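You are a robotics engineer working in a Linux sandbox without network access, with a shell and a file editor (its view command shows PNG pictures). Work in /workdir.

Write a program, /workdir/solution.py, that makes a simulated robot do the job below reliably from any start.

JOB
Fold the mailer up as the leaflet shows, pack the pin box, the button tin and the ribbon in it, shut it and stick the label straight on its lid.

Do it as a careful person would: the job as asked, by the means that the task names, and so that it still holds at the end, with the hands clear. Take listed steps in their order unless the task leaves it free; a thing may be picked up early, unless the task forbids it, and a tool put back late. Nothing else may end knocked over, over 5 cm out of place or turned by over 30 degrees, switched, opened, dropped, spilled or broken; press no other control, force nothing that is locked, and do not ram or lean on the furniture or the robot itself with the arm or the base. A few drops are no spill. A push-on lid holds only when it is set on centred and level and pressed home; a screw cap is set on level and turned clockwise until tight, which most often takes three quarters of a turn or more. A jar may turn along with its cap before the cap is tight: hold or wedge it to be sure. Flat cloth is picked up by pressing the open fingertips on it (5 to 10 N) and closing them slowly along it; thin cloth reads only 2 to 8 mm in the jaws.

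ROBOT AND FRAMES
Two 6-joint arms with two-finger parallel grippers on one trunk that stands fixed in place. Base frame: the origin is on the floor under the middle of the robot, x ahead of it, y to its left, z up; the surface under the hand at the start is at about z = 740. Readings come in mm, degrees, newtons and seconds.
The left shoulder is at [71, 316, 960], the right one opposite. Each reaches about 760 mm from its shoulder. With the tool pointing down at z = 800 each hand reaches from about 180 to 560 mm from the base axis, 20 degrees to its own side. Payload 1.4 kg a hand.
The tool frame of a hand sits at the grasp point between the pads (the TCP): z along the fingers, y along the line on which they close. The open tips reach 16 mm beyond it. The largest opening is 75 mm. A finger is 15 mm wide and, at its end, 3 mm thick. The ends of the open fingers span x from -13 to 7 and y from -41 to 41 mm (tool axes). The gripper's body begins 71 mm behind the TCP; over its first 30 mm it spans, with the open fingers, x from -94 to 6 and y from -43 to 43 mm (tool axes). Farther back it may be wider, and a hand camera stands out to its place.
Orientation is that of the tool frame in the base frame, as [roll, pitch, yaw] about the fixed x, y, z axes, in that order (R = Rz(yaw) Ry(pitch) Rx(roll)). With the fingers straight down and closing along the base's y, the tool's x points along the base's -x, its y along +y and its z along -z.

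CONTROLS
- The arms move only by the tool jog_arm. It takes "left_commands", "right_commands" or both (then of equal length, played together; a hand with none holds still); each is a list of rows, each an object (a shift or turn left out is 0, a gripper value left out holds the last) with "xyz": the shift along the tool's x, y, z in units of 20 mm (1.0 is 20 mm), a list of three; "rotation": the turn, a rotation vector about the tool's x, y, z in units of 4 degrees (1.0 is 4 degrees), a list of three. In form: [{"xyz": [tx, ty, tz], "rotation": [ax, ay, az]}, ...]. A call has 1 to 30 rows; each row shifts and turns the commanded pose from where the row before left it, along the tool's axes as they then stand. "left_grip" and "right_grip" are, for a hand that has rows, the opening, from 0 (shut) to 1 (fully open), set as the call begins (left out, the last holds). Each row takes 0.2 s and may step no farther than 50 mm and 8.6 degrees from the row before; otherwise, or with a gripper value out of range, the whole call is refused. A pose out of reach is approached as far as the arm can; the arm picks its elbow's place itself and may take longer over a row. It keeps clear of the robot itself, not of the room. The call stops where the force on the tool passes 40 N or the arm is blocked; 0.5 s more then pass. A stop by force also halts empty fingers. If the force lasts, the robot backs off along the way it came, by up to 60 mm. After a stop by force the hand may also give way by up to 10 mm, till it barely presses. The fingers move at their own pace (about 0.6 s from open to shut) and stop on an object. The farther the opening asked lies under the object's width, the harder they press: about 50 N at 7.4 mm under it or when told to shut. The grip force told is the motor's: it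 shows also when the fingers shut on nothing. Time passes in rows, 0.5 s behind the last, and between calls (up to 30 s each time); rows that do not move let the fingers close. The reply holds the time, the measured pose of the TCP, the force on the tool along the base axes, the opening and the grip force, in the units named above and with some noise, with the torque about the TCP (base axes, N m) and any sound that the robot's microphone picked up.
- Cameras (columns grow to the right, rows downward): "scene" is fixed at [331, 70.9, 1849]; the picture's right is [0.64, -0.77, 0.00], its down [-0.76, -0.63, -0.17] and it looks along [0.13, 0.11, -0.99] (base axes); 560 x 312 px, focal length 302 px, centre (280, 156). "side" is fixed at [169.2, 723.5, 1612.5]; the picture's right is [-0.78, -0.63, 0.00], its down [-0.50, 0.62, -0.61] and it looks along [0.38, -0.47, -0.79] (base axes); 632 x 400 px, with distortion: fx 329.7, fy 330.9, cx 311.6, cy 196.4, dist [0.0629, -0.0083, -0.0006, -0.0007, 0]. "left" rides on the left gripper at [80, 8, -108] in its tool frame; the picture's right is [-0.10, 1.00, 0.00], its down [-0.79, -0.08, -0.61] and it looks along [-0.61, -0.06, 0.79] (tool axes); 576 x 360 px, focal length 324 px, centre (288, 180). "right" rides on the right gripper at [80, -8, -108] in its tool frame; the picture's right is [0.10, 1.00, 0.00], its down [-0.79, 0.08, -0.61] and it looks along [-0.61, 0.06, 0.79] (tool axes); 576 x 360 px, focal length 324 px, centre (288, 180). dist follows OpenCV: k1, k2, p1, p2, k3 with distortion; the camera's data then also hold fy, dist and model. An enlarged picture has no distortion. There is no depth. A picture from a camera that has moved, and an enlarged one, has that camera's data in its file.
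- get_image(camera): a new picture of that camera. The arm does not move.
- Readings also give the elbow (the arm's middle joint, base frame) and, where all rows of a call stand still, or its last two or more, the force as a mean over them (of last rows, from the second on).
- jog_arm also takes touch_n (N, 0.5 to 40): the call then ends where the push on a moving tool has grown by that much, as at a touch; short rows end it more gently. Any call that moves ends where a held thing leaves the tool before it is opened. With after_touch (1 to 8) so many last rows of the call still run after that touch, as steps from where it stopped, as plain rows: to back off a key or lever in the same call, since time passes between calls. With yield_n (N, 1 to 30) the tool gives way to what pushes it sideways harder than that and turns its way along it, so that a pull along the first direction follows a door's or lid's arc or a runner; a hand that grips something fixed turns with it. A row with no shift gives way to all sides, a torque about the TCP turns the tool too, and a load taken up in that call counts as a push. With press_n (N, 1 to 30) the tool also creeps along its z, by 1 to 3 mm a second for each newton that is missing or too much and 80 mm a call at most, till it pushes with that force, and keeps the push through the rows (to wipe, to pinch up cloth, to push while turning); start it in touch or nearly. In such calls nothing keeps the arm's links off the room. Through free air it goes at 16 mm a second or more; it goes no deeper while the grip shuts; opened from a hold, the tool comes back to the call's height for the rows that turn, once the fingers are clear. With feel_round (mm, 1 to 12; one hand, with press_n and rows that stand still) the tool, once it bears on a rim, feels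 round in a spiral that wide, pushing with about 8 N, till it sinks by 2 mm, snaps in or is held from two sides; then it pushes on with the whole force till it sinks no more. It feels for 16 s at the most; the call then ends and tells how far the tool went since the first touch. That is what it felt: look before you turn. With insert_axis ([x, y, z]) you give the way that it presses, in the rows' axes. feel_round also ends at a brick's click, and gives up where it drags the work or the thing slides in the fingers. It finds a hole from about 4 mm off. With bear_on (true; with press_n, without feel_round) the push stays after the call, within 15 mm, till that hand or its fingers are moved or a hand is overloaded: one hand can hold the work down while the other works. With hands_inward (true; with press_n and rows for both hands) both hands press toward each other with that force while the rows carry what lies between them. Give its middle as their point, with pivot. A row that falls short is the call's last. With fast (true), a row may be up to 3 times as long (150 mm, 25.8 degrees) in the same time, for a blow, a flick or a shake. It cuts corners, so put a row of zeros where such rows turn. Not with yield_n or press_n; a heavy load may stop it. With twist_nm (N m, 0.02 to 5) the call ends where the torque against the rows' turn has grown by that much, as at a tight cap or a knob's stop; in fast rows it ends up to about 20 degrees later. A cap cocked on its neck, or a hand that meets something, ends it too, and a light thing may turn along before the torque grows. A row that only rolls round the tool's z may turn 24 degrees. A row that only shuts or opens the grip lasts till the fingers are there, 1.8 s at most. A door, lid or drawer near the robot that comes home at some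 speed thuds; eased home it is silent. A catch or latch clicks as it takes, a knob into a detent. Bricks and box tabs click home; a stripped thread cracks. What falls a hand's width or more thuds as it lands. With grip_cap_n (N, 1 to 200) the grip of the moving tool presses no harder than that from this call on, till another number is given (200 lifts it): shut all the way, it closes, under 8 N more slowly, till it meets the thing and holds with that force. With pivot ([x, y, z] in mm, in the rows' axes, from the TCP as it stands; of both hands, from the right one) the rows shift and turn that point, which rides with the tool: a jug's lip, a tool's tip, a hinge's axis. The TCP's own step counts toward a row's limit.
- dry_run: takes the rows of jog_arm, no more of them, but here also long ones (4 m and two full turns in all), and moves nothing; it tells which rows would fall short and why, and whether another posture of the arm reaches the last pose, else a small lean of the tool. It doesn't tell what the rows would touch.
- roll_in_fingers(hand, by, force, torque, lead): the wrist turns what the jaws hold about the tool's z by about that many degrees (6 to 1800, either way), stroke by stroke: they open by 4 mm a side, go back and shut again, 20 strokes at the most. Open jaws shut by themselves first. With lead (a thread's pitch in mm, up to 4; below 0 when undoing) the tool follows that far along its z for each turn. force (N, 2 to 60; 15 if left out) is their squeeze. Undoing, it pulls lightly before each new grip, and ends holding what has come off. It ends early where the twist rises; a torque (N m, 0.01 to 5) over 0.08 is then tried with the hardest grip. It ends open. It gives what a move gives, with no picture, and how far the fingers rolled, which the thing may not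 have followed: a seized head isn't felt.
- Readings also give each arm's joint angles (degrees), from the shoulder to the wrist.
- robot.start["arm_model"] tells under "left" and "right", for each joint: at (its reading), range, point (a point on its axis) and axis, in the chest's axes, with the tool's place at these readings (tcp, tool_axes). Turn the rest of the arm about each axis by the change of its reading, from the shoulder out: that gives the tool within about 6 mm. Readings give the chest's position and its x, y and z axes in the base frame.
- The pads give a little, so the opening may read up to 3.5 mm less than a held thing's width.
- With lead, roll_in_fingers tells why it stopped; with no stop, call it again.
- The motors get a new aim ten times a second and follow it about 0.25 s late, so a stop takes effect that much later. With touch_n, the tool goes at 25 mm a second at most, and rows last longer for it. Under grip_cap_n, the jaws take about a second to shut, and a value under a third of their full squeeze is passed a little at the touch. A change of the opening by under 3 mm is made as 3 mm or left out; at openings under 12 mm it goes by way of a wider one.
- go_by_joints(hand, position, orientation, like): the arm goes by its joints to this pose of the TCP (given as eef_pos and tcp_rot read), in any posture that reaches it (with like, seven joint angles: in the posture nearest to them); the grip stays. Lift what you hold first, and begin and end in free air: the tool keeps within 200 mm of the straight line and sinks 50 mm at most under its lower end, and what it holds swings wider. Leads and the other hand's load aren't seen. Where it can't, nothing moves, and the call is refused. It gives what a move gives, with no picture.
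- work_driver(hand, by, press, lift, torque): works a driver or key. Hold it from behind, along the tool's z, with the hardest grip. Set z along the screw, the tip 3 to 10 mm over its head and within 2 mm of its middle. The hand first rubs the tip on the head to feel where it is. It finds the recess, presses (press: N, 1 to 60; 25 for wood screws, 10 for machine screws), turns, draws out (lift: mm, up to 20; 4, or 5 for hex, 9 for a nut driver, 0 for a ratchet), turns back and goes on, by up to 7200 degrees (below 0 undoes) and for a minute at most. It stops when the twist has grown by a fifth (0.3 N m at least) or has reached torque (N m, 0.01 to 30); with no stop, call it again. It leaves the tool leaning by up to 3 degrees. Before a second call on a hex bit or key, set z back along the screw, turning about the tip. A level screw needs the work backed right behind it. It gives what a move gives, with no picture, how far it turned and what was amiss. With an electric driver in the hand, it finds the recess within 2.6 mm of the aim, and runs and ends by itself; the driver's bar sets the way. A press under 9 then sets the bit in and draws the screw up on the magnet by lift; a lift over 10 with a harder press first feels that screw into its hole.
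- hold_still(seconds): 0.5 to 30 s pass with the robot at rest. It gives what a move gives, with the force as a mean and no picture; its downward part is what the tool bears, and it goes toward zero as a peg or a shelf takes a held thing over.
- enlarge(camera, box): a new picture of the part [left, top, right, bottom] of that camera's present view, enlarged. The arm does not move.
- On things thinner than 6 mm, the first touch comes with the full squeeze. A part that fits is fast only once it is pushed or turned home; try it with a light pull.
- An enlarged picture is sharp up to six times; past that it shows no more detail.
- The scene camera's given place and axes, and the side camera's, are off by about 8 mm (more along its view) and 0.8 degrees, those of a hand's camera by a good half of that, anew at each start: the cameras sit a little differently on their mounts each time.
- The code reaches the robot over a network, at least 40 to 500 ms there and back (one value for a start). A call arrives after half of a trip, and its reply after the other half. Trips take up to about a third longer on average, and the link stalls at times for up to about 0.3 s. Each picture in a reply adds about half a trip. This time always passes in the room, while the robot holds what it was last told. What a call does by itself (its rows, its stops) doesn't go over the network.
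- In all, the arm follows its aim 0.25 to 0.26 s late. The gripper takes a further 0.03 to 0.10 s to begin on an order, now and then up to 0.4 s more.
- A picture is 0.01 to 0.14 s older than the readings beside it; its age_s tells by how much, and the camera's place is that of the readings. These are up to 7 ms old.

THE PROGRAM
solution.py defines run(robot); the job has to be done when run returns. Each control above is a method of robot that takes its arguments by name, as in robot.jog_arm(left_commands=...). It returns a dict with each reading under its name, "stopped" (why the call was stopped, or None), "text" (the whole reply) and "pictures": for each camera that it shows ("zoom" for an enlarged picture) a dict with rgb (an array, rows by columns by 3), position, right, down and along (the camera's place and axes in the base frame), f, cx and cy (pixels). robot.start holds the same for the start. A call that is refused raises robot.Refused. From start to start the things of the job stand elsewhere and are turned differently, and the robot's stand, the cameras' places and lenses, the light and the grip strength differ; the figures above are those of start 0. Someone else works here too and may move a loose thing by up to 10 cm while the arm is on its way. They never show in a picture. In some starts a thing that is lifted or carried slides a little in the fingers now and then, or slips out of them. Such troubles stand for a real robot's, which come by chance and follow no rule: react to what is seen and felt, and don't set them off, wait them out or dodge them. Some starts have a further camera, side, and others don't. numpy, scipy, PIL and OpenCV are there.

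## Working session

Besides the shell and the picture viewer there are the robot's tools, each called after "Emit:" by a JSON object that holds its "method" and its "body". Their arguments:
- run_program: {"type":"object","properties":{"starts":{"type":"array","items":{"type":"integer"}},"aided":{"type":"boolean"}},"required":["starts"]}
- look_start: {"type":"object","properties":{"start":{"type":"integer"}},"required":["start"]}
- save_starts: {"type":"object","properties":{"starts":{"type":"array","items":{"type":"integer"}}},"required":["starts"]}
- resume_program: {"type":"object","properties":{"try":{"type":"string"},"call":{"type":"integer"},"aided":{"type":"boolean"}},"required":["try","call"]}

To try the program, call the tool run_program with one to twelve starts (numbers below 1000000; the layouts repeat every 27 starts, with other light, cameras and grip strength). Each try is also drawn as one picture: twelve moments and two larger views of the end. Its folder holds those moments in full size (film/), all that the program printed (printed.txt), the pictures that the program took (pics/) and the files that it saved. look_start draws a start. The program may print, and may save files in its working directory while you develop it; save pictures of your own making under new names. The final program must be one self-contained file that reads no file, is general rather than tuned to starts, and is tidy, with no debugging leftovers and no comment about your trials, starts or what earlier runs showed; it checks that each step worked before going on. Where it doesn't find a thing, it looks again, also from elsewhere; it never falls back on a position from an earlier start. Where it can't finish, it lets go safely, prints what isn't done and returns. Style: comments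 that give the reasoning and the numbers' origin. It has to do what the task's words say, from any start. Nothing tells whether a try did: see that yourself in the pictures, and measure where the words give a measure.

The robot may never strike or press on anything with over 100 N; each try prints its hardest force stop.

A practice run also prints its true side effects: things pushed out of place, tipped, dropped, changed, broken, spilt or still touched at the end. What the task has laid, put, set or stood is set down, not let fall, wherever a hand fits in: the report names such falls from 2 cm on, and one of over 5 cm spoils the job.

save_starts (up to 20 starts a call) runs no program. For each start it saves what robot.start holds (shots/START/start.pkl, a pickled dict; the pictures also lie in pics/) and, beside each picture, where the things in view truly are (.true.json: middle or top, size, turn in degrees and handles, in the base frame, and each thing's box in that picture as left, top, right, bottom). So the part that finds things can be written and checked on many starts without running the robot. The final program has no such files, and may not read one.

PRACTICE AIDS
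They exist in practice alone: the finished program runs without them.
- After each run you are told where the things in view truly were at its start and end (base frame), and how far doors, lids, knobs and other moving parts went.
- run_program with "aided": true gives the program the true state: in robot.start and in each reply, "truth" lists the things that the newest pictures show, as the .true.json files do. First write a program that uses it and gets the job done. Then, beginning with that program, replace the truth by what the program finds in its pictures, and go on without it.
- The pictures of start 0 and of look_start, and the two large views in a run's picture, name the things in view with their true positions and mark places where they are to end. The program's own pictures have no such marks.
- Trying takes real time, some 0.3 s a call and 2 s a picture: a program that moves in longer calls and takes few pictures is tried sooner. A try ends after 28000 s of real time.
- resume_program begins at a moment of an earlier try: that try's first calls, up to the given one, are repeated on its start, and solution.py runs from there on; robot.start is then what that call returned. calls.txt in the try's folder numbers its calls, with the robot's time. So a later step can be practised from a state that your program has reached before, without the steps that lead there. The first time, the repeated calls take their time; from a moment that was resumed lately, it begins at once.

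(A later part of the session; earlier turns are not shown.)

Emit:
{"method": "run_program", "body": {"starts": [298,299,300,302,304,308,309,313,316,321,322,323], "aided": true}}

```text
start 298: the program ran to its end; ended at 2463 s after 1368 calls; force stops 0; side effects: none; picture: runs/091_start298/film.png
truly, at the start (base frame, mm): mailer middle [318.0, -39.0, 741.0], turned -77.0 degrees; pin box middle [526.0, 271.0, 756.0], turned 11.0 degrees; mailer inside top [322.0, -38.0, 743.0], turned -77.0 degrees; button tin middle [533.0, 193.0, 756.0], turned -7.0 degrees; ribbon middle [519.0, 348.0, 756.0], turned 25.0 degrees; label middle [453.0, -290.0, 815.0], turned -70.0 degrees; mailer right outer wall middle [347.0, -159.0, 741.0], turned to -0.0 degrees (shut 90.0, open 0.0); mailer right front ear middle [268.0, -165.0, 741.0], turned to -0.0 degrees (shut 90.0, open 0.0); mailer right wall top middle [355.0, -192.0, 741.0], turned to -0.0 degrees (shut 90.0, open 0.0); mailer front wall middle [241.0, -57.0, 741.0], turned to 0.0 degrees (shut 90.0, open 0.0); mailer right back ear middle [420.0, -129.0, 741.0], turned to 0.0 degrees (shut 90.0, open 0.0); mailer right inner wall middle [362.0, -224.0, 741.0], turned to -0.0 degrees (shut 90.0, open 0.0); mailer back wall middle [396.0, -20.0, 741.0], turned to -0.0 degrees (shut 90.0, open 0.0); mailer right lid wing middle [495.0, -104.0, 741.0], turned to 0.0 degrees (shut 90.0, open 0.0); mailer lid middle [472.0, -2.0, 741.0], turned to -0.0 degrees (shut 90.0, open 0.0); label feeder middle [493.0, -275.0, 777.0], turned -70.0 degrees
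truly, at the end (base frame, mm): mailer middle [459.0, -3.0, 741.0], turned -74.0 degrees; pin box middle [464.0, -53.0, 751.0], turned 11.0 degrees; mailer inside top [462.0, -2.0, 743.0], turned -74.0 degrees; button tin middle [474.0, 4.0, 751.0], turned 111.0 degrees; ribbon middle [438.0, 39.0, 751.0], turned 133.0 degrees; label middle [458.0, -4.0, 802.0], turned -75.0 degrees; label feeder middle [493.0, -275.0, 777.0], turned -70.0 degrees; parts board middle [536.0, 272.0, 744.0], turned 4.0 degrees; mailer left wall top middle [434.0, 84.0, 802.0], turned to 91.5 degrees (shut 90.0, open 0.0); mailer right wall top middle [483.0, -90.0, 802.0], turned to 90.7 degrees (shut 90.0, open 0.0); mailer right front ear middle [456.0, -97.0, 771.0], turned to 89.4 degrees (shut 90.0, open 0.0); mailer left outer wall middle [434.0, 87.0, 772.0], turned to 89.6 degrees (shut 90.0, open 0.0); mailer left front ear middle [407.0, 77.0, 771.0], turned to 89.4 degrees (shut 90.0, open 0.0); mailer left back ear middle [460.0, 91.0, 770.0], turned to 89.4 degrees (shut 90.0, open 0.0); mailer left inner wall middle [435.0, 81.0, 773.0], turned to 87.8 degrees (shut 90.0, open 0.0); mailer left lid wing middle [438.0, 76.0, 778.0], turned to 91.1 degrees (shut 90.0, open 0.0)
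truly, parts that move: mailer right outer wall turns from 90 (shut) to 0 (open) degrees: -0 at the start, -0.1 to 90.5 on the way, 89.5 at the end; mailer right front ear turns from 90 (shut) to 0 (open) degrees: -0 at the start, -25.6 to 143.9 on the way, 89.4 at the end; mailer right wall top turns from 90 (shut) to 0 (open) degrees: -0 at the start, -0.2 to 92 on the way, 90.7 at the end; mailer front wall turns from 90 (shut) to 0 (open) degrees: 0 at the start, 0 to 131 on the way, 89.2 at the end; mailer right back ear turns from 90 (shut) to 0 (open) degrees: 0 at the start, -22 to 147.5 on the way, 89.4 at the end; mailer right inner wall turns from 90 (shut) to 0 (open) degrees: -0 at the start, -0.4 to 131.7 on the way, 88.6 at the end; mailer back wall turns from 90 (shut) to 0 (open) degrees: -0 at the start, -0 to 151 on the way, 91.3 at the end; mailer right lid wing turns from 90 (shut) to 0 (open) degrees: 0 at the start, 0 to 160.3 on the way, 95 at the end
Done: the mailer is folded, packed, shut and labelled.

start 299: the program ran to its end; ended at 2102 s after 1168 calls; force stops 0; side effects: none; picture: runs/091_start299/film.png
truly, at the start (base frame, mm): mailer middle [342.0, -5.0, 741.0], turned -86.0 degrees; pin box middle [394.0, 351.0, 756.0], turned 142.0 degrees; mailer inside top [346.0, -5.0, 743.0], turned -86.0 degrees; button tin middle [448.0, 407.0, 756.0], turned 124.0 degrees; ribbon middle [339.0, 294.0, 756.0], turned 156.0 degrees; label middle [576.0, -270.0, 815.0], turned -113.0 degrees; mailer front wall middle [263.0, -11.0, 741.0], turned to 0.0 degrees (shut 90.0, open 0.0); parts board middle [394.0, 351.0, 744.0], turned 136.0 degrees; mailer left inner wall middle [328.0, 185.0, 741.0], turned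 to -0.0 degrees (shut 90.0, open 0.0); mailer right front ear middle [273.0, -122.0, 741.0], turned to -0.0 degrees (shut 90.0, open 0.0); mailer left front ear middle [256.0, 100.0, 741.0], turned to -0.0 degrees (shut 90.0, open 0.0); mailer left wall top middle [330.0, 153.0, 741.0], turned to -0.0 degrees (shut 90.0, open 0.0); mailer right outer wall middle [351.0, -129.0, 741.0], turned to -0.0 degrees (shut 90.0, open 0.0); mailer back wall middle [422.0, 1.0, 741.0], turned to -0.0 degrees (shut 90.0, open 0.0); mailer left outer wall middle [333.0, 119.0, 741.0], turned to -0.0 degrees (shut 90.0, open 0.0); mailer right wall top middle [354.0, -162.0, 741.0], turned to -0.0 degrees (shut 90.0, open 0.0)
truly, at the end (base frame, mm): mailer middle [431.0, -29.0, 741.0], turned -93.0 degrees; pin box middle [427.0, -80.0, 751.0], turned 171.0 degrees; mailer inside top [435.0, -29.0, 743.0], turned -93.0 degrees; ribbon middle [424.0, 19.0, 751.0], turned -117.0 degrees; label middle [433.0, -31.0, 802.0], turned -94.0 degrees; parts board middle [393.0, 350.0, 744.0], turned 136.0 degrees; mailer right wall top middle [425.0, -119.0, 802.0], turned to 93.6 degrees (shut 90.0, open 0.0); mailer right front ear middle [397.0, -117.0, 771.0], turned to 89.4 degrees (shut 90.0, open 0.0); mailer right outer wall middle [425.0, -122.0, 772.0], turned to 89.6 degrees (shut 90.0, open 0.0); mailer right inner wall middle [426.0, -115.0, 772.0], turned to 85.8 degrees (shut 90.0, open 0.0); mailer right lid wing middle [427.0, -109.0, 778.0], turned to 93.0 degrees (shut 90.0, open 0.0); mailer right back ear middle [452.0, -120.0, 770.0], turned to 89.4 degrees (shut 90.0, open 0.0); label feeder middle [616.0, -286.0, 777.0], turned -113.0 degrees; mailer left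 wall top middle [436.0, 62.0, 803.0], turned to 90.3 degrees (shut 90.0, open 0.0); mailer left front ear middle [408.0, 63.0, 771.0], turned to 89.4 degrees (shut 90.0, open 0.0); mailer left outer wall middle [436.0, 65.0, 772.0], turned to 89.5 degrees (shut 90.0, open 0.0)
truly, parts that move: mailer front wall turns from 90 (shut) to 0 (open) degrees: 0 at the start, 0 to 125.5 on the way, 89.2 at the end; mailer left inner wall turns from 90 (shut) to 0 (open) degrees: -0 at the start, -0 to 129.1 on the way, 89 at the end; mailer right front ear turns from 90 (shut) to 0 (open) degrees: -0 at the start, -0.3 to 148.1 on the way, 89.4 at the end; mailer left front ear turns from 90 (shut) to 0 (open) degrees: -0 at the start, -0 to 146.8 on the way, 89.4 at the end; mailer left wall top turns from 90 (shut) to 0 (open) degrees: -0 at the start, -1 to 91.4 on the way, 90.3 at the end; mailer right outer wall turns from 90 (shut) to 0 (open) degrees: -0 at the start, -0.1 to 90.5 on the way, 89.6 at the end; mailer back wall turns from 90 (shut) to 0 (open) degrees: -0 at the start, -0.1 to 150.5 on the way, 91.3 at the end; mailer left outer wall turns from 90 (shut) to 0 (open) degrees: -0 at the start, -0.1 to 90.4 on the way, 89.5 at the end
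Done: the mailer is folded, packed, shut and labelled.

start 300: the program ran to its end; ended at 2214 s after 1184 calls; force stops 0; side effects: none; picture: runs/091_start300/film.png
truly, at the start (base frame, mm): mailer middle [325.0, 150.0, 741.0], turned -77.0 degrees; pin box middle [336.0, 497.0, 756.0], turned 18.0 degrees; mailer inside top [329.0, 150.0, 743.0], turned -77.0 degrees; button tin middle [352.0, 421.0, 756.0], turned 0.0 degrees; ribbon middle [320.0, 574.0, 756.0], turned 32.0 degrees; label middle [489.0, -176.0, 815.0], turned -44.0 degrees; mailer right front ear middle [274.0, 24.0, 741.0], turned to -0.0 degrees (shut 90.0, open 0.0); mailer right outer wall middle [353.0, 29.0, 741.0], turned to -0.0 degrees (shut 90.0, open 0.0); mailer right wall top middle [360.0, -4.0, 741.0], turned to -0.0 degrees (shut 90.0, open 0.0); mailer front wall middle [248.0, 132.0, 741.0], turned to 0.0 degrees (shut 90.0, open 0.0); mailer right inner wall middle [368.0, -36.0, 741.0], turned to -0.0 degrees (shut 90.0, open 0.0); mailer left wall top middle [290.0, 303.0, 741.0], turned to -0.0 degrees (shut 90.0, open 0.0); mailer left outer wall middle [297.0, 270.0, 741.0], turned to -0.0 degrees (shut 90.0, open 0.0); mailer left inner wall middle [282.0, 335.0, 741.0], turned to -0.0 degrees (shut 90.0, open 0.0); mailer left front ear middle [224.0, 240.0, 741.0], turned to -0.0 degrees (shut 90.0, open 0.0); mailer right back ear middle [426.0, 59.0, 741.0], turned to 0.0 degrees (shut 90.0, open 0.0)
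truly, at the end (base frame, mm): mailer middle [396.0, 33.0, 741.0], turned -88.0 degrees; pin box middle [393.0, -17.0, 751.0], turned -2.0 degrees; mailer inside top [400.0, 34.0, 743.0], turned -88.0 degrees; button tin middle [415.0, 33.0, 751.0], turned 63.0 degrees; ribbon middle [384.0, 77.0, 751.0], turned 97.0 degrees; label middle [399.0, 33.0, 802.0], turned -89.0 degrees; mailer right wall top middle [399.0, -57.0, 802.0], turned to 92.9 degrees (shut 90.0, open 0.0); mailer right front ear middle [371.0, -57.0, 771.0], turned to 89.4 degrees (shut 90.0, open 0.0); mailer right outer wall middle [399.0, -60.0, 772.0], turned to 89.6 degrees (shut 90.0, open 0.0); mailer right lid wing middle [401.0, -47.0, 778.0], turned to 93.7 degrees (shut 90.0, open 0.0); mailer right inner wall middle [399.0, -53.0, 772.0], turned to 86.4 degrees (shut 90.0, open 0.0); label feeder middle [519.0, -145.0, 777.0], turned -44.0 degrees; mailer right back ear middle [426.0, -56.0, 770.0], turned to 89.4 degrees (shut 90.0, open 0.0); parts board middle [336.0, 497.0, 744.0], turned 12.0 degrees; mailer lid middle [397.0, 33.0, 800.0], turned to 91.5 degrees (shut 90.0, open 0.0); mailer left wall top middle [394.0, 124.0, 803.0], turned to 88.8 degrees (shut 90.0, open 0.0)
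truly, parts that move: mailer right front ear turns from 90 (shut) to 0 (open) degrees: -0 at the start, -19.2 to 145.9 on the way, 89.4 at the end; mailer right outer wall turns from 90 (shut) to 0 (open) degrees: -0 at the start, -0.1 to 90.5 on the way, 89.6 at the end; mailer right wall top turns from 90 (shut) to 0 (open) degrees: -0 at the start, -0.8 to 93 on the way, 92.9 at the end; mailer front wall turns from 90 (shut) to 0 (open) degrees: 0 at the start, 0 to 132.5 on the way, 89.2 at the end; mailer right inner wall turns from 90 (shut) to 0 (open) degrees: -0 at the start, -0 to 106.8 on the way, 86.4 at the end; mailer left wall top turns from 90 (shut) to 0 (open) degrees: -0 at the start, -0.2 to 90.1 on the way, 88.8 at the end; mailer left outer wall turns from 90 (shut) to 0 (open) degrees: -0 at the start, -0.1 to 90.5 on the way, 89.5 at the end; mailer left inner wall turns from 90 (shut) to 0 (open) degrees: -0 at the start, -0.1 to 134.5 on the way, 90.5 at the end
Done: the mailer is folded, packed, shut and labelled.

start 302: the program ran to its end; ended at 1949 s after 1154 calls; force stops 0; side effects: none; picture: runs/091_start302/film.png
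truly, at the start (base frame, mm): mailer middle [362.0, 95.0, 741.0], turned -105.0 degrees; pin box middle [592.0, 403.0, 756.0], turned 53.0 degrees; mailer inside top [366.0, 94.0, 743.0], turned -105.0 degrees; button tin middle [649.0, 350.0, 756.0], turned 35.0 degrees; ribbon middle [535.0, 456.0, 756.0], turned 67.0 degrees; label middle [527.0, -161.0, 815.0], turned -96.0 degrees; mailer right wall top middle [320.0, -57.0, 741.0], turned to -0.0 degrees (shut 90.0, open 0.0); mailer right outer wall middle [329.0, -25.0, 741.0], turned to -0.0 degrees (shut 90.0, open 0.0); mailer right front ear middle [257.0, 8.0, 741.0], turned to -0.0 degrees (shut 90.0, open 0.0); mailer right inner wall middle [311.0, -89.0, 741.0], turned to -0.0 degrees (shut 90.0, open 0.0); mailer right back ear middle [408.0, -33.0, 741.0], turned to 0.0 degrees (shut 90.0, open 0.0); mailer front wall middle [286.0, 116.0, 741.0], turned to -0.0 degrees (shut 90.0, open 0.0); mailer back wall middle [439.0, 74.0, 741.0], turned to -0.0 degrees (shut 90.0, open 0.0); mailer right lid wing middle [486.0, -48.0, 741.0], turned to 0.0 degrees (shut 90.0, open 0.0); mailer lid middle [514.0, 53.0, 741.0], turned to -0.0 degrees (shut 90.0, open 0.0); mailer left front ear middle [317.0, 223.0, 741.0], turned to -0.0 degrees (shut 90.0, open 0.0)
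truly, at the end (base frame, mm): mailer middle [439.0, 22.0, 741.0], turned -85.0 degrees; pin box middle [438.0, -29.0, 751.0], turned 2.0 degrees; mailer inside top [443.0, 22.0, 743.0], turned -85.0 degrees; button tin middle [455.0, 22.0, 751.0], turned 52.0 degrees; ribbon middle [422.0, 67.0, 751.0], turned 132.0 degrees; label middle [440.0, 21.0, 802.0], turned -85.0 degrees; mailer right wall top middle [447.0, -68.0, 803.0], turned to 89.6 degrees (shut 90.0, open 0.0); mailer right front ear middle [419.0, -70.0, 771.0], turned to 89.4 degrees (shut 90.0, open 0.0); mailer right outer wall middle [447.0, -71.0, 772.0], turned to 89.5 degrees (shut 90.0, open 0.0); mailer right inner wall middle [446.0, -64.0, 773.0], turned to 89.8 degrees (shut 90.0, open 0.0); label feeder middle [569.0, -165.0, 777.0], turned -97.0 degrees; mailer right lid wing middle [448.0, -58.0, 778.0], turned to 93.8 degrees (shut 90.0, open 0.0); mailer right back ear middle [474.0, -65.0, 770.0], turned to 89.4 degrees (shut 90.0, open 0.0); mailer left wall top middle [431.0, 112.0, 803.0], turned to 82.4 degrees (shut 90.0, open 0.0); mailer left front ear middle [403.0, 109.0, 771.0], turned to 89.4 degrees (shut 90.0, open 0.0); mailer left outer wall middle [431.0, 115.0, 772.0], turned to 89.6 degrees (shut 90.0, open 0.0)
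truly, parts that move: mailer right wall top turns from 90 (shut) to 0 (open) degrees: -0 at the start, -0.1 to 90.7 on the way, 89.6 at the end; mailer right outer wall turns from 90 (shut) to 0 (open) degrees: -0 at the start, -0.1 to 90.5 on the way, 89.5 at the end; mailer right front ear turns from 90 (shut) to 0 (open) degrees: -0 at the start, -0 to 141.8 on the way, 89.4 at the end; mailer right inner wall turns from 90 (shut) to 0 (open) degrees: -0 at the start, -0.3 to 133.7 on the way, 89.8 at the end; mailer right back ear turns from 90 (shut) to 0 (open) degrees: 0 at the start, -44.7 to 145.6 on the way, 89.4 at the end; mailer front wall turns from 90 (shut) to 0 (open) degrees: -0 at the start, -0 to 121.6 on the way, 89.2 at the end; mailer back wall turns from 90 (shut) to 0 (open) degrees: -0 at the start, -0 to 149 on the way, 91.3 at the end; mailer right lid wing turns from 90 (shut) to 0 (open) degrees: 0 at the start, 0 to 158.2 on the way, 93.8 at the end
Done: the mailer is folded, packed, shut and labelled.

start 304: the program ran to its end; ended at 1968 s after 1136 calls; force stops 0; side effects: none; picture: runs/091_start304/film.png
truly, at the start (base frame, mm): mailer middle [436.0, 233.0, 741.0], turned -160.0 degrees; pin box middle [369.0, 557.0, 756.0], turned 24.0 degrees; mailer inside top [437.0, 230.0, 743.0], turned -160.0 degrees; button tin middle [392.0, 482.0, 756.0], turned 6.0 degrees; ribbon middle [345.0, 631.0, 756.0], turned 38.0 degrees; label middle [568.0, -115.0, 815.0], turned -82.0 degrees; mailer right back ear middle [358.0, 122.0, 741.0], turned to 0.0 degrees (shut 90.0, open 0.0); mailer right lid wing middle [391.0, 50.0, 741.0], turned to 0.0 degrees (shut 90.0, open 0.0); mailer right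 inner wall middle [256.0, 169.0, 741.0], turned to -0.0 degrees (shut 90.0, open 0.0); mailer right wall top middle [287.0, 180.0, 741.0], turned to -0.0 degrees (shut 90.0, open 0.0); mailer right outer wall middle [319.0, 191.0, 741.0], turned to -0.0 degrees (shut 90.0, open 0.0); parts board middle [369.0, 557.0, 744.0], turned 18.0 degrees; mailer lid middle [489.0, 85.0, 741.0], turned to -0.0 degrees (shut 90.0, open 0.0); mailer back wall middle [463.0, 158.0, 741.0], turned to -0.0 degrees (shut 90.0, open 0.0); mailer right front ear middle [305.0, 269.0, 741.0], turned to -0.0 degrees (shut 90.0, open 0.0); mailer tuck flap middle [514.0, 15.0, 741.0], turned to -0.0 degrees (shut 90.0, open 0.0)
truly, at the end (base frame, mm): mailer middle [428.0, 100.0, 741.0], turned -82.0 degrees; pin box middle [427.0, 49.0, 751.0], turned 4.0 degrees; mailer inside top [432.0, 100.0, 743.0], turned -82.0 degrees; button tin middle [444.0, 105.0, 751.0], turned 57.0 degrees; ribbon middle [410.0, 145.0, 751.0], turned 93.0 degrees; label middle [428.0, 97.0, 802.0], turned -82.0 degrees; parts board middle [369.0, 557.0, 744.0], turned 18.0 degrees; mailer left wall top middle [415.0, 189.0, 803.0], turned to 78.2 degrees (shut 90.0, open 0.0); mailer right wall top middle [441.0, 10.0, 802.0], turned to 93.4 degrees (shut 90.0, open 0.0); mailer left front ear middle [388.0, 185.0, 771.0], turned to 89.4 degrees (shut 90.0, open 0.0); mailer left outer wall middle [415.0, 192.0, 772.0], turned to 89.7 degrees (shut 90.0, open 0.0); mailer right front ear middle [413.0, 6.0, 771.0], turned to 89.4 degrees (shut 90.0, open 0.0); mailer left inner wall middle [416.0, 185.0, 774.0], turned to 101.0 degrees (shut 90.0, open 0.0); mailer left lid wing middle [418.0, 180.0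, 778.0], turned to 93.7 degrees (shut 90.0, open 0.0); mailer right outer wall middle [441.0, 7.0, 772.0], turned to 89.6 degrees (shut 90.0, open 0.0); mailer left back ear middle [442.0, 193.0, 770.0], turned to 89.4 degrees (shut 90.0, open 0.0)
truly, parts that move: mailer right back ear turns from 90 (shut) to 0 (open) degrees: 0 at the start, -43.8 to 146.4 on the way, 89.4 at the end; mailer right lid wing turns from 90 (shut) to 0 (open) degrees: 0 at the start, 0 to 163.3 on the way, 96 at the end; mailer right inner wall turns from 90 (shut) to 0 (open) degrees: -0 at the start, -0 to 134.9 on the way, 85.9 at the end; mailer right wall top turns from 90 (shut) to 0 (open) degrees: -0 at the start, -0 to 94.9 on the way, 93.4 at the end; mailer right outer wall turns from 90 (shut) to 0 (open) degrees: -0 at the start, -0.1 to 90.5 on the way, 89.6 at the end; mailer lid turns from 90 (shut) to 0 (open) degrees: -0 at the start, -25.6 to 91.5 on the way, 91.5 at the end; mailer back wall turns from 90 (shut) to 0 (open) degrees: -0 at the start, -0 to 150 on the way, 91.3 at the end; mailer right front ear turns from 90 (shut) to 0 (open) degrees: -0 at the start, -0 to 145.9 on the way, 89.4 at the end
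Done: the mailer is folded, packed, shut and labelled.

start 308: the program ran to its end; ended at 1773 s after 969 calls; force stops 0; side effects: none; picture: runs/091_start308/film.png
truly, at the start (base frame, mm): mailer middle [420.0, 94.0, 741.0], turned -68.0 degrees; pin box middle [541.0, 493.0, 756.0], turned -27.0 degrees; mailer inside top [423.0, 95.0, 743.0], turned -68.0 degrees; button tin middle [499.0, 427.0, 756.0], turned -45.0 degrees; ribbon middle [583.0, 558.0, 756.0], turned -13.0 degrees; label middle [607.0, -64.0, 815.0], turned -55.0 degrees; mailer right inner wall middle [490.0, -83.0, 741.0], turned to -0.0 degrees (shut 90.0, open 0.0); mailer right front ear middle [388.0, -38.0, 741.0], turned to -0.0 degrees (shut 90.0, open 0.0); parts board middle [541.0, 493.0, 744.0], turned -33.0 degrees; mailer right wall top middle [478.0, -53.0, 741.0], turned to -0.0 degrees (shut 90.0, open 0.0); mailer left inner wall middle [349.0, 271.0, 741.0], turned to -0.0 degrees (shut 90.0, open 0.0); mailer right outer wall middle [465.0, -21.0, 741.0], turned to -0.0 degrees (shut 90.0, open 0.0); mailer left wall top middle [361.0, 241.0, 741.0], turned to -0.0 degrees (shut 90.0, open 0.0)
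truly, at the end (base frame, mm): mailer middle [453.0, 92.0, 741.0], turned -91.0 degrees; pin box middle [445.0, 42.0, 751.0], turned -6.0 degrees; mailer inside top [457.0, 92.0, 743.0], turned -91.0 degrees; button tin middle [466.0, 96.0, 751.0], turned 27.0 degrees; ribbon middle [583.0, 558.0, 756.0], turned -13.0 degrees; label middle [607.0, -64.0, 815.0], turned -55.0 degrees; mailer left lid wing middle [505.0, 195.0, 850.0], turned to 0.2 degrees (shut 90.0, open 0.0); mailer left wall top middle [455.0, 182.0, 803.0], turned to 82.4 degrees (shut 90.0, open 0.0); mailer right lid wing middle [502.0, -13.0, 850.0], turned to 0.0 degrees (shut 90.0, open 0.0); parts board middle [541.0, 493.0, 744.0], turned -33.0 degrees; mailer left front ear middle [427.0, 182.0, 771.0], turned to 89.4 degrees (shut 90.0, open 0.0); mailer left outer wall middle [455.0, 185.0, 772.0], turned to 89.6 degrees (shut 90.0, open 0.0); mailer left inner wall middle [455.0, 178.0, 774.0], turned to 96.9 degrees (shut 90.0, open 0.0); mailer right wall top middle [452.0, 2.0, 803.0], turned to 77.8 degrees (shut 90.0, open 0.0); mailer left back ear middle [483.0, 182.0, 771.0], turned to 89.4 degrees (shut 90.0, open 0.0); mailer right front ear middle [424.0, 2.0, 771.0], turned to 89.4 degrees (shut 90.0, open 0.0)
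truly, parts that move: mailer right inner wall turns from 90 (shut) to 0 (open) degrees: -0 at the start, -0.3 to 137.9 on the way, 101.4 at the end; mailer right front ear turns from 90 (shut) to 0 (open) degrees: -0 at the start, -4.1 to 142.9 on the way, 89.4 at the end; mailer right wall top turns from 90 (shut) to 0 (open) degrees: -0 at the start, -0 to 79.5 on the way, 77.8 at the end; mailer left inner wall turns from 90 (shut) to 0 (open) degrees: -0 at the start, -0 to 134.7 on the way, 96.9 at the end; mailer right outer wall turns from 90 (shut) to 0 (open) degrees: -0 at the start, -0.1 to 90.4 on the way, 89.7 at the end; mailer left wall top turns from 90 (shut) to 0 (open) degrees: -0 at the start, -0.9 to 83.8 on the way, 82.4 at the end; mailer left outer wall turns from 90 (shut) to 0 (open) degrees: -0 at the start, -0.1 to 90.4 on the way, 89.6 at the end; mailer left back ear turns from 90 (shut) to 0 (open) degrees: 0 at the start, -67.6 to 143.4 on the way, 89.4 at the end
Stopped: could not pack the ribbon (the ribbon was moved).

start 309: the program ran to its end; ended at 1731 s after 1021 calls; force stops 0; side effects: none; picture: runs/091_start309/film.png
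truly, at the start (base frame, mm): mailer middle [306.0, -122.0, 741.0], turned -88.0 degrees; pin box middle [607.0, 114.0, 756.0], turned -78.0 degrees; mailer inside top [310.0, -122.0, 743.0], turned -88.0 degrees; button tin middle [529.0, 106.0, 756.0], turned -96.0 degrees; ribbon middle [684.0, 121.0, 756.0], turned -64.0 degrees; label middle [393.0, -500.0, 815.0], turned -84.0 degrees; mailer right outer wall middle [312.0, -246.0, 741.0], turned to -0.0 degrees (shut 90.0, open 0.0); mailer right back ear middle [389.0, -229.0, 741.0], turned to 0.0 degrees (shut 90.0, open 0.0); mailer right wall top middle [313.0, -279.0, 741.0], turned to -0.0 degrees (shut 90.0, open 0.0); mailer back wall middle [386.0, -118.0, 741.0], turned to -0.0 degrees (shut 90.0, open 0.0); mailer right front ear middle [233.0, -236.0, 741.0], turned to -0.0 degrees (shut 90.0, open 0.0); mailer right inner wall middle [314.0, -312.0, 741.0], turned to -0.0 degrees (shut 90.0, open 0.0); mailer right lid wing middle [468.0, -219.0, 741.0], turned to 0.0 degrees (shut 90.0, open 0.0); mailer front wall middle [227.0, -125.0, 741.0], turned to 0.0 degrees (shut 90.0, open 0.0); mailer lid middle [464.0, -115.0, 741.0], turned to -0.0 degrees (shut 90.0, open 0.0); mailer left back ear middle [379.0, -7.0, 741.0], turned to 0.0 degrees (shut 90.0, open 0.0)
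truly, at the end (base frame, mm): mailer middle [441.0, 57.0, 741.0], turned -82.0 degrees; pin box middle [607.0, 114.0, 756.0], turned -78.0 degrees; mailer inside top [445.0, 57.0, 743.0], turned -82.0 degrees; button tin middle [529.0, 106.0, 756.0], turned -96.0 degrees; ribbon middle [685.0, 121.0, 756.0], turned -64.0 degrees; label middle [393.0, -500.0, 815.0], turned -84.0 degrees; label feeder middle [436.0, -496.0, 777.0], turned -84.0 degrees; mailer left lid wing middle [478.0, 167.0, 850.0], turned to -0.1 degrees (shut 90.0, open 0.0); mailer left wall top middle [430.0, 146.0, 802.0], turned to 91.1 degrees (shut 90.0, open 0.0); mailer left front ear middle [402.0, 143.0, 771.0], turned to 89.4 degrees (shut 90.0, open 0.0); mailer left outer wall middle [429.0, 150.0, 772.0], turned to 89.5 degrees (shut 90.0, open 0.0); mailer left inner wall middle [430.0, 143.0, 773.0], turned to 88.2 degrees (shut 90.0, open 0.0); mailer left back ear middle [457.0, 150.0, 771.0], turned to 89.4 degrees (shut 90.0, open 0.0); mailer right lid wing middle [505.0, -40.0, 850.0], turned to -0.7 degrees (shut 90.0, open 0.0); mailer tuck flap middle [492.0, 64.0, 924.0], turned to -0.1 degrees (shut 90.0, open 0.0); mailer right wall top middle [453.0, -33.0, 802.0], turned to 93.8 degrees (shut 90.0, open 0.0)
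truly, parts that move: mailer right outer wall turns from 90 (shut) to 0 (open) degrees: -0 at the start, -0 to 90.4 on the way, 89.6 at the end; mailer right back ear turns from 90 (shut) to 0 (open) degrees: 0 at the start, -20.9 to 142.4 on the way, 89.4 at the end; mailer right wall top turns from 90 (shut) to 0 (open) degrees: -0 at the start, -1.4 to 95 on the way, 93.8 at the end; mailer back wall turns from 90 (shut) to 0 (open) degrees: -0 at the start, -0 to 150.7 on the way, 89.3 at the end; mailer right front ear turns from 90 (shut) to 0 (open) degrees: -0 at the start, -0 to 144.4 on the way, 89.4 at the end; mailer right inner wall turns from 90 (shut) to 0 (open) degrees: -0 at the start, -0.3 to 136.1 on the way, 85.5 at the end; mailer right lid wing turns from 90 (shut) to 0 (open) degrees: 0 at the start, -0.7 to 0 on the way, -0.7 at the end; mailer front wall turns from 90 (shut) to 0 (open) degrees: 0 at the start, 0 to 132.2 on the way, 89.7 at the end
Stopped: the button tin is nowhere to be seen.

start 313: the program ran to its end; ended at 106 s after 50 calls; force stops 0; side effects: none; picture: runs/091_start313/film.png
truly, at the start (base frame, mm): mailer middle [300.0, 124.0, 741.0], turned -87.0 degrees; pin box middle [498.0, 426.0, 756.0], turned 108.0 degrees; mailer inside top [304.0, 124.0, 743.0], turned -87.0 degrees; button tin middle [574.0, 443.0, 756.0], turned 90.0 degrees; ribbon middle [422.0, 410.0, 756.0], turned 122.0 degrees; label middle [448.0, -204.0, 815.0], turned -91.0 degrees; mailer left inner wall middle [291.0, 315.0, 741.0], turned to -0.0 degrees (shut 90.0, open 0.0); mailer left wall top middle [292.0, 282.0, 741.0], turned to -0.0 degrees (shut 90.0, open 0.0); mailer right outer wall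 middle [307.0, 0.0, 741.0], turned to -0.0 degrees (shut 90.0, open 0.0); mailer left outer wall middle [294.0, 248.0, 741.0], turned to -0.0 degrees (shut 90.0, open 0.0); mailer right front ear middle [228.0, 9.0, 741.0], turned to -0.0 degrees (shut 90.0, open 0.0); mailer right wall top middle [309.0, -34.0, 741.0], turned to -0.0 degrees (shut 90.0, open 0.0); mailer left back ear middle [373.0, 239.0, 741.0], turned to 0.0 degrees (shut 90.0, open 0.0); mailer right back ear middle [384.0, 17.0, 741.0], turned to 0.0 degrees (shut 90.0, open 0.0); mailer front wall middle [221.0, 120.0, 741.0], turned to 0.0 degrees (shut 90.0, open 0.0); mailer right inner wall middle [310.0, -66.0, 741.0], turned to -0.0 degrees (shut 90.0, open 0.0)
truly, at the end (base frame, mm): mailer middle [300.0, 124.0, 741.0], turned -87.0 degrees; pin box middle [498.0, 426.0, 756.0], turned 108.0 degrees; mailer inside top [304.0, 124.0, 743.0], turned -87.0 degrees; button tin middle [574.0, 443.0, 756.0], turned 90.0 degrees; ribbon middle [422.0, 410.0, 756.0], turned 122.0 degrees; label middle [448.0, -204.0, 815.0], turned -91.0 degrees; mailer left inner wall middle [291.0, 315.0, 741.0], turned to -0.0 degrees (shut 90.0, open 0.0); mailer left wall top middle [292.0, 282.0, 741.0], turned to -0.0 degrees (shut 90.0, open 0.0); mailer left outer wall middle [294.0, 248.0, 741.0], turned to -0.0 degrees (shut 90.0, open 0.0); mailer left back ear middle [373.0, 239.0, 741.0], turned to 0.0 degrees (shut 90.0, open 0.0); mailer left front ear middle [217.0, 231.0, 741.0], turned to -0.0 degrees (shut 90.0, open 0.0); mailer left lid wing middle [452.0, 236.0, 741.0], turned to 0.0 degrees (shut 90.0, open 0.0); label feeder middle [491.0, -205.0, 777.0], turned -91.0 degrees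; parts board middle [498.0, 426.0, 744.0], turned 102.0 degrees; mailer back wall middle [380.0, 128.0, 741.0], turned to -0.0 degrees (shut 90.0, open 0.0); mailer front wall middle [221.0, 120.0, 741.0], turned to 0.0 degrees (shut 90.0, open 0.0)
truly, parts that move: mailer left inner wall turns from 90 (shut) to 0 (open) degrees: -0 at the start, -0 to -0 on the way, -0 at the end; mailer left wall top turns from 90 (shut) to 0 (open) degrees: -0 at the start, -0 to -0 on the way, -0 at the end; mailer right outer wall turns from 90 (shut) to 0 (open) degrees: -0 at the start, -0 to -0 on the way, -0 at the end; mailer left outer wall turns from 90 (shut) to 0 (open) degrees: -0 at the start, -0 to -0 on the way, -0 at the end; mailer right front ear turns from 90 (shut) to 0 (open) degrees: -0 at the start, -0 to -0 on the way, -0 at the end; mailer right wall top turns from 90 (shut) to 0 (open) degrees: -0 at the start, -0 to -0 on the way, -0 at the end; mailer left back ear turns from 90 (shut) to 0 (open) degrees: 0 at the start, 0 to 0 on the way, 0 at the end; mailer right back ear turns from 90 (shut) to 0 (open) degrees: 0 at the start, 0 to 0 on the way, 0 at the end
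Stopped: an arm was stopped on its way.

start 316: the program ran to its end; ended at 2270 s after 1280 calls; force stops 2, the hardest at 40 N; side effects: none; picture: runs/091_start316/film.png
truly, at the start (base frame, mm): mailer middle [359.0, 32.0, 741.0], turned -83.0 degrees; pin box middle [530.0, 335.0, 756.0], turned -36.0 degrees; mailer inside top [363.0, 33.0, 743.0], turned -83.0 degrees; button tin middle [478.0, 277.0, 756.0], turned -54.0 degrees; ribbon middle [582.0, 393.0, 756.0], turned -22.0 degrees; label middle [545.0, -230.0, 815.0], turned -114.0 degrees; mailer right front ear middle [295.0, -88.0, 741.0], turned to -0.0 degrees (shut 90.0, open 0.0); mailer right outer wall middle [374.0, -91.0, 741.0], turned to -0.0 degrees (shut 90.0, open 0.0); mailer right wall top middle [378.0, -124.0, 741.0], turned to -0.0 degrees (shut 90.0, open 0.0); mailer right inner wall middle [382.0, -157.0, 741.0], turned to -0.0 degrees (shut 90.0, open 0.0); mailer front wall middle [281.0, 23.0, 741.0], turned to 0.0 degrees (shut 90.0, open 0.0); mailer right back ear middle [450.0, -69.0, 741.0], turned to 0.0 degrees (shut 90.0, open 0.0); mailer back wall middle [438.0, 42.0, 741.0], turned to -0.0 degrees (shut 90.0, open 0.0); mailer right lid wing middle [528.0, -52.0, 741.0], turned to 0.0 degrees (shut 90.0, open 0.0); mailer left front ear middle [268.0, 133.0, 741.0], turned to -0.0 degrees (shut 90.0, open 0.0); mailer lid middle [516.0, 51.0, 741.0], turned to -0.0 degrees (shut 90.0, open 0.0)
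truly, at the end (base frame, mm): mailer middle [438.0, -10.0, 741.0], turned -88.0 degrees; pin box middle [446.0, -60.0, 751.0], turned -2.0 degrees; mailer inside top [442.0, -10.0, 743.0], turned -88.0 degrees; button tin middle [456.0, -9.0, 751.0], turned 37.0 degrees; ribbon middle [433.0, 38.0, 751.0], turned 43.0 degrees; label middle [440.0, -9.0, 802.0], turned -88.0 degrees; mailer right wall top middle [442.0, -100.0, 802.0], turned to 93.8 degrees (shut 90.0, open 0.0); mailer right front ear middle [414.0, -101.0, 771.0], turned to 89.4 degrees (shut 90.0, open 0.0); parts board middle [530.0, 335.0, 744.0], turned -42.0 degrees; mailer right outer wall middle [442.0, -103.0, 772.0], turned to 89.6 degrees (shut 90.0, open 0.0); mailer right inner wall middle [442.0, -96.0, 772.0], turned to 85.5 degrees (shut 90.0, open 0.0); label feeder middle [584.0, -247.0, 777.0], turned -114.0 degrees; mailer right lid wing middle [443.0, -90.0, 778.0], turned to 94.7 degrees (shut 90.0, open 0.0); mailer right back ear middle [469.0, -99.0, 770.0], turned to 89.4 degrees (shut 90.0, open 0.0); mailer left wall top middle [435.0, 80.0, 803.0], turned to 78.3 degrees (shut 90.0, open 0.0); mailer left front ear middle [407.0, 79.0, 771.0], turned to 89.4 degrees (shut 90.0, open 0.0)
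truly, parts that move: mailer right front ear turns from 90 (shut) to 0 (open) degrees: -0 at the start, -0 to 145.4 on the way, 89.4 at the end; mailer right outer wall turns from 90 (shut) to 0 (open) degrees: -0 at the start, -0.1 to 90.5 on the way, 89.6 at the end; mailer right wall top turns from 90 (shut) to 0 (open) degrees: -0 at the start, -0.1 to 95.1 on the way, 93.8 at the end; mailer right inner wall turns from 90 (shut) to 0 (open) degrees: -0 at the start, -0.1 to 134.9 on the way, 85.5 at the end; mailer front wall turns from 90 (shut) to 0 (open) degrees: 0 at the start, 0 to 136.6 on the way, 89.2 at the end; mailer right back ear turns from 90 (shut) to 0 (open) degrees: 0 at the start, -21.5 to 151.8 on the way, 89.4 at the end; mailer back wall turns from 90 (shut) to 0 (open) degrees: -0 at the start, -0 to 150.2 on the way, 91.2 at the end; mailer right lid wing turns from 90 (shut) to 0 (open) degrees: 0 at the start, 0 to 159.4 on the way, 94.7 at the end
Done: the mailer is folded, packed, shut and labelled.

start 321: the program ran to its end; ended at 2828 s after 1446 calls; force stops 1, the hardest at 40 N; side effects: none; picture: runs/091_start321/film.png
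truly, at the start (base frame, mm): mailer middle [293.0, 13.0, 741.0], turned -67.0 degrees; pin box middle [344.0, 350.0, 756.0], turned -89.0 degrees; mailer inside top [297.0, 14.0, 743.0], turned -67.0 degrees; button tin middle [267.0, 356.0, 756.0], turned -107.0 degrees; ribbon middle [422.0, 344.0, 756.0], turned -75.0 degrees; label middle [438.0, -186.0, 815.0], turned -95.0 degrees; mailer front wall middle [221.0, -18.0, 741.0], turned to 0.0 degrees (shut 90.0, open 0.0); mailer right front ear middle [265.0, -120.0, 741.0], turned to -0.0 degrees (shut 90.0, open 0.0); mailer right outer wall middle [342.0, -102.0, 741.0], turned to -0.0 degrees (shut 90.0, open 0.0); parts board middle [344.0, 350.0, 744.0], turned -95.0 degrees; mailer back wall middle [367.0, 44.0, 741.0], turned to -0.0 degrees (shut 90.0, open 0.0); mailer right wall top middle [355.0, -133.0, 741.0], turned to -0.0 degrees (shut 90.0, open 0.0); mailer right back ear middle [409.0, -59.0, 741.0], turned to 0.0 degrees (shut 90.0, open 0.0); mailer left front ear middle [178.0, 85.0, 741.0], turned to -0.0 degrees (shut 90.0, open 0.0); mailer left outer wall middle [245.0, 127.0, 741.0], turned to -0.0 degrees (shut 90.0, open 0.0); mailer right inner wall middle [368.0, -163.0, 741.0], turned to -0.0 degrees (shut 90.0, open 0.0)
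truly, at the end (base frame, mm): mailer middle [413.0, 30.0, 741.0], turned -100.0 degrees; pin box middle [398.0, -15.0, 751.0], turned 163.0 degrees; mailer inside top [417.0, 30.0, 743.0], turned -100.0 degrees; button tin middle [427.0, 31.0, 751.0], turned 165.0 degrees; ribbon middle [410.0, 80.0, 751.0], turned 6.0 degrees; label middle [411.0, 30.0, 802.0], turned -100.0 degrees; parts board middle [345.0, 350.0, 744.0], turned -95.0 degrees; label feeder middle [481.0, -189.0, 777.0], turned -95.0 degrees; mailer left wall top middle [429.0, 119.0, 802.0], turned to 93.5 degrees (shut 90.0, open 0.0); mailer right wall top middle [397.0, -58.0, 803.0], turned to 80.9 degrees (shut 90.0, open 0.0); mailer left front ear middle [402.0, 124.0, 771.0], turned to 89.4 degrees (shut 90.0, open 0.0); mailer left outer wall middle [430.0, 122.0, 772.0], turned to 89.6 degrees (shut 90.0, open 0.0); mailer right outer wall middle [396.0, -62.0, 772.0], turned to 89.6 degrees (shut 90.0, open 0.0); mailer right front ear middle [369.0, -53.0, 771.0], turned to 89.4 degrees (shut 90.0, open 0.0); mailer left inner wall middle [429.0, 115.0, 772.0], turned to 85.8 degrees (shut 90.0, open 0.0); mailer left lid wing middle [429.0, 110.0, 778.0], turned to 92.3 degrees (shut 90.0, open 0.0)
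truly, parts that move: mailer front wall turns from 90 (shut) to 0 (open) degrees: 0 at the start, 0 to 133.6 on the way, 89.2 at the end; mailer right front ear turns from 90 (shut) to 0 (open) degrees: -0 at the start, -0 to 140.7 on the way, 89.4 at the end; mailer right outer wall turns from 90 (shut) to 0 (open) degrees: -0 at the start, -0 to 90.6 on the way, 89.6 at the end; mailer back wall turns from 90 (shut) to 0 (open) degrees: -0 at the start, -0 to 148.5 on the way, 91.3 at the end; mailer right wall top turns from 90 (shut) to 0 (open) degrees: -0 at the start, -1.5 to 97.8 on the way, 80.9 at the end; mailer right back ear turns from 90 (shut) to 0 (open) degrees: 0 at the start, -17.5 to 149.5 on the way, 89.4 at the end; mailer left front ear turns from 90 (shut) to 0 (open) degrees: -0 at the start, -30 to 144.9 on the way, 89.4 at the end; mailer left outer wall turns from 90 (shut) to 0 (open) degrees: -0 at the start, -1 to 90.4 on the way, 89.6 at the end
Done: the mailer is folded, packed, shut and labelled.

start 322: the program ran to its end; ended at 2246 s after 1400 calls; force stops 1, the hardest at 40 N; side effects: none; picture: runs/091_start322/film.png
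truly, at the start (base frame, mm): mailer middle [311.0, -24.0, 741.0], turned -106.0 degrees; pin box middle [561.0, 228.0, 756.0], turned -4.0 degrees; mailer inside top [315.0, -25.0, 743.0], turned -106.0 degrees; button tin middle [548.0, 151.0, 756.0], turned -22.0 degrees; ribbon middle [575.0, 305.0, 756.0], turned 10.0 degrees; label middle [328.0, -337.0, 815.0], turned -68.0 degrees; mailer front wall middle [235.0, -2.0, 741.0], turned to 0.0 degrees (shut 90.0, open 0.0); mailer right front ear middle [205.0, -109.0, 741.0], turned to -0.0 degrees (shut 90.0, open 0.0); mailer right outer wall middle [277.0, -143.0, 741.0], turned to -0.0 degrees (shut 90.0, open 0.0); mailer right wall top middle [267.0, -176.0, 741.0], turned to -0.0 degrees (shut 90.0, open 0.0); mailer back wall middle [388.0, -46.0, 741.0], turned to -0.0 degrees (shut 90.0, open 0.0); mailer right back ear middle [355.0, -153.0, 741.0], turned to 0.0 degrees (shut 90.0, open 0.0); mailer right inner wall middle [258.0, -207.0, 741.0], turned to -0.0 degrees (shut 90.0, open 0.0); mailer left front ear middle [267.0, 105.0, 741.0], turned to -0.0 degrees (shut 90.0, open 0.0); mailer left outer wall middle [346.0, 95.0, 741.0], turned to -0.0 degrees (shut 90.0, open 0.0); mailer left back ear middle [417.0, 61.0, 741.0], turned to 0.0 degrees (shut 90.0, open 0.0)
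truly, at the end (base frame, mm): mailer middle [441.0, 35.0, 741.0], turned -88.0 degrees; pin box middle [442.0, -11.0, 751.0], turned -3.0 degrees; mailer inside top [445.0, 36.0, 743.0], turned -88.0 degrees; button tin middle [457.0, 40.0, 751.0], turned 51.0 degrees; ribbon middle [427.0, 84.0, 751.0], turned 89.0 degrees; label middle [442.0, 31.0, 802.0], turned -89.0 degrees; label feeder middle [368.0, -321.0, 777.0], turned -68.0 degrees; mailer left wall top middle [438.0, 126.0, 803.0], turned to 79.9 degrees (shut 90.0, open 0.0); mailer left front ear middle [410.0, 125.0, 771.0], turned to 89.4 degrees (shut 90.0, open 0.0); mailer left outer wall middle [438.0, 129.0, 772.0], turned to 89.6 degrees (shut 90.0, open 0.0); mailer left inner wall middle [438.0, 122.0, 774.0], turned to 99.4 degrees (shut 90.0, open 0.0); mailer left lid wing middle [440.0, 116.0, 778.0], turned to 92.8 degrees (shut 90.0, open 0.0); mailer left back ear middle [465.0, 126.0, 770.0], turned to 89.4 degrees (shut 90.0, open 0.0); mailer right wall top middle [444.0, -55.0, 803.0], turned to 89.4 degrees (shut 90.0, open 0.0); parts board middle [566.0, 229.0, 744.0], turned -8.0 degrees; mailer right front ear middle [416.0, -56.0, 771.0], turned to 89.4 degrees (shut 90.0, open 0.0)
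truly, parts that move: mailer front wall turns from 90 (shut) to 0 (open) degrees: 0 at the start, 0 to 121.7 on the way, 89.2 at the end; mailer right front ear turns from 90 (shut) to 0 (open) degrees: -0 at the start, -4.2 to 144.5 on the way, 89.4 at the end; mailer right outer wall turns from 90 (shut) to 0 (open) degrees: -0 at the start, -0 to 90.5 on the way, 89.5 at the end; mailer right wall top turns from 90 (shut) to 0 (open) degrees: -0 at the start, -0.7 to 90.6 on the way, 89.4 at the end; mailer back wall turns from 90 (shut) to 0 (open) degrees: -0 at the start, -0 to 151 on the way, 91.3 at the end; mailer right back ear turns from 90 (shut) to 0 (open) degrees: 0 at the start, -22.7 to 145.7 on the way, 89.4 at the end; mailer right inner wall turns from 90 (shut) to 0 (open) degrees: -0 at the start, -0 to 135.7 on the way, 89.9 at the end; mailer left front ear turns from 90 (shut) to 0 (open) degrees: -0 at the start, -0 to 147.2 on the way, 89.4 at the end
Done: the mailer is folded, packed, shut and labelled.

start 323: the program ran to its end; ended at 2180 s after 1341 calls; force stops 2, the hardest at 40 N; side effects: none; picture: runs/091_start323/film.png
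truly, at the start (base frame, mm): mailer middle [271.0, -105.0, 741.0], turned -96.0 degrees; pin box middle [510.0, 151.0, 756.0], turned 166.0 degrees; mailer inside top [275.0, -106.0, 743.0], turned -96.0 degrees; button tin middle [537.0, 224.0, 756.0], turned 148.0 degrees; ribbon middle [483.0, 78.0, 756.0], turned 180.0 degrees; label middle [378.0, -409.0, 815.0], turned -104.0 degrees; mailer back wall middle [350.0, -113.0, 741.0], turned to -0.0 degrees (shut 90.0, open 0.0); mailer right outer wall middle [258.0, -229.0, 741.0], turned to -0.0 degrees (shut 90.0, open 0.0); mailer right back ear middle [337.0, -224.0, 741.0], turned to 0.0 degrees (shut 90.0, open 0.0); mailer front wall middle [192.0, -97.0, 741.0], turned to 0.0 degrees (shut 90.0, open 0.0); mailer right wall top middle [255.0, -262.0, 741.0], turned to -0.0 degrees (shut 90.0, open 0.0); mailer right front ear middle [182.0, -208.0, 741.0], turned to -0.0 degrees (shut 90.0, open 0.0); mailer lid middle [427.0, -121.0, 741.0], turned to -0.0 degrees (shut 90.0, open 0.0); mailer right lid wing middle [417.0, -225.0, 741.0], turned to 0.0 degrees (shut 90.0, open 0.0); mailer right inner wall middle [251.0, -295.0, 741.0], turned to -0.0 degrees (shut 90.0, open 0.0); mailer left back ear middle [360.0, -3.0, 741.0], turned to 0.0 degrees (shut 90.0, open 0.0)
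truly, at the end (base frame, mm): mailer middle [404.0, 53.0, 741.0], turned -93.0 degrees; pin box middle [395.0, 4.0, 751.0], turned 172.0 degrees; mailer inside top [408.0, 53.0, 743.0], turned -93.0 degrees; button tin middle [545.0, 226.0, 756.0], turned 156.0 degrees; ribbon middle [510.0, 73.0, 756.0], turned -173.0 degrees; label middle [378.0, -409.0, 815.0], turned -104.0 degrees; label feeder middle [420.0, -420.0, 777.0], turned -104.0 degrees; mailer left lid wing middle [460.0, 154.0, 850.0], turned to -0.6 degrees (shut 90.0, open 0.0); mailer left wall top middle [409.0, 143.0, 803.0], turned to 90.4 degrees (shut 90.0, open 0.0); mailer left front ear middle [381.0, 145.0, 771.0], turned to 89.4 degrees (shut 90.0, open 0.0); mailer left outer wall middle [409.0, 147.0, 772.0], turned to 89.5 degrees (shut 90.0, open 0.0); mailer left inner wall middle [409.0, 139.0, 773.0], turned to 88.9 degrees (shut 90.0, open 0.0); mailer left back ear middle [437.0, 142.0, 771.0], turned to 89.4 degrees (shut 90.0, open 0.0); mailer right lid wing middle [449.0, -54.0, 850.0], turned to 0.0 degrees (shut 90.0, open 0.0); mailer tuck flap middle [455.0, 50.0, 924.0], turned to 0.4 degrees (shut 90.0, open 0.0); mailer right wall top middle [399.0, -37.0, 802.0], turned to 92.7 degrees (shut 90.0, open 0.0)
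truly, parts that move: mailer back wall turns from 90 (shut) to 0 (open) degrees: -0 at the start, -0 to 149.6 on the way, 89.4 at the end; mailer right outer wall turns from 90 (shut) to 0 (open) degrees: -0 at the start, -0.1 to 90.5 on the way, 89.5 at the end; mailer right back ear turns from 90 (shut) to 0 (open) degrees: 0 at the start, -47.1 to 145.1 on the way, 89.4 at the end; mailer front wall turns from 90 (shut) to 0 (open) degrees: 0 at the start, 0 to 123.2 on the way, 90 at the end; mailer right wall top turns from 90 (shut) to 0 (open) degrees: -0 at the start, -0 to 94.7 on the way, 92.7 at the end; mailer right front ear turns from 90 (shut) to 0 (open) degrees: -0 at the start, -13.4 to 142.8 on the way, 89.4 at the end; mailer lid turns from 90 (shut) to 0 (open) degrees: -0 at the start, -0.9 to 1.8 on the way, -0.1 at the end; mailer right lid wing turns from 90 (shut) to 0 (open) degrees: 0 at the start, 0 to 0 on the way, 0 at the end
Stopped: the ribbon is nowhere to be seen.
```

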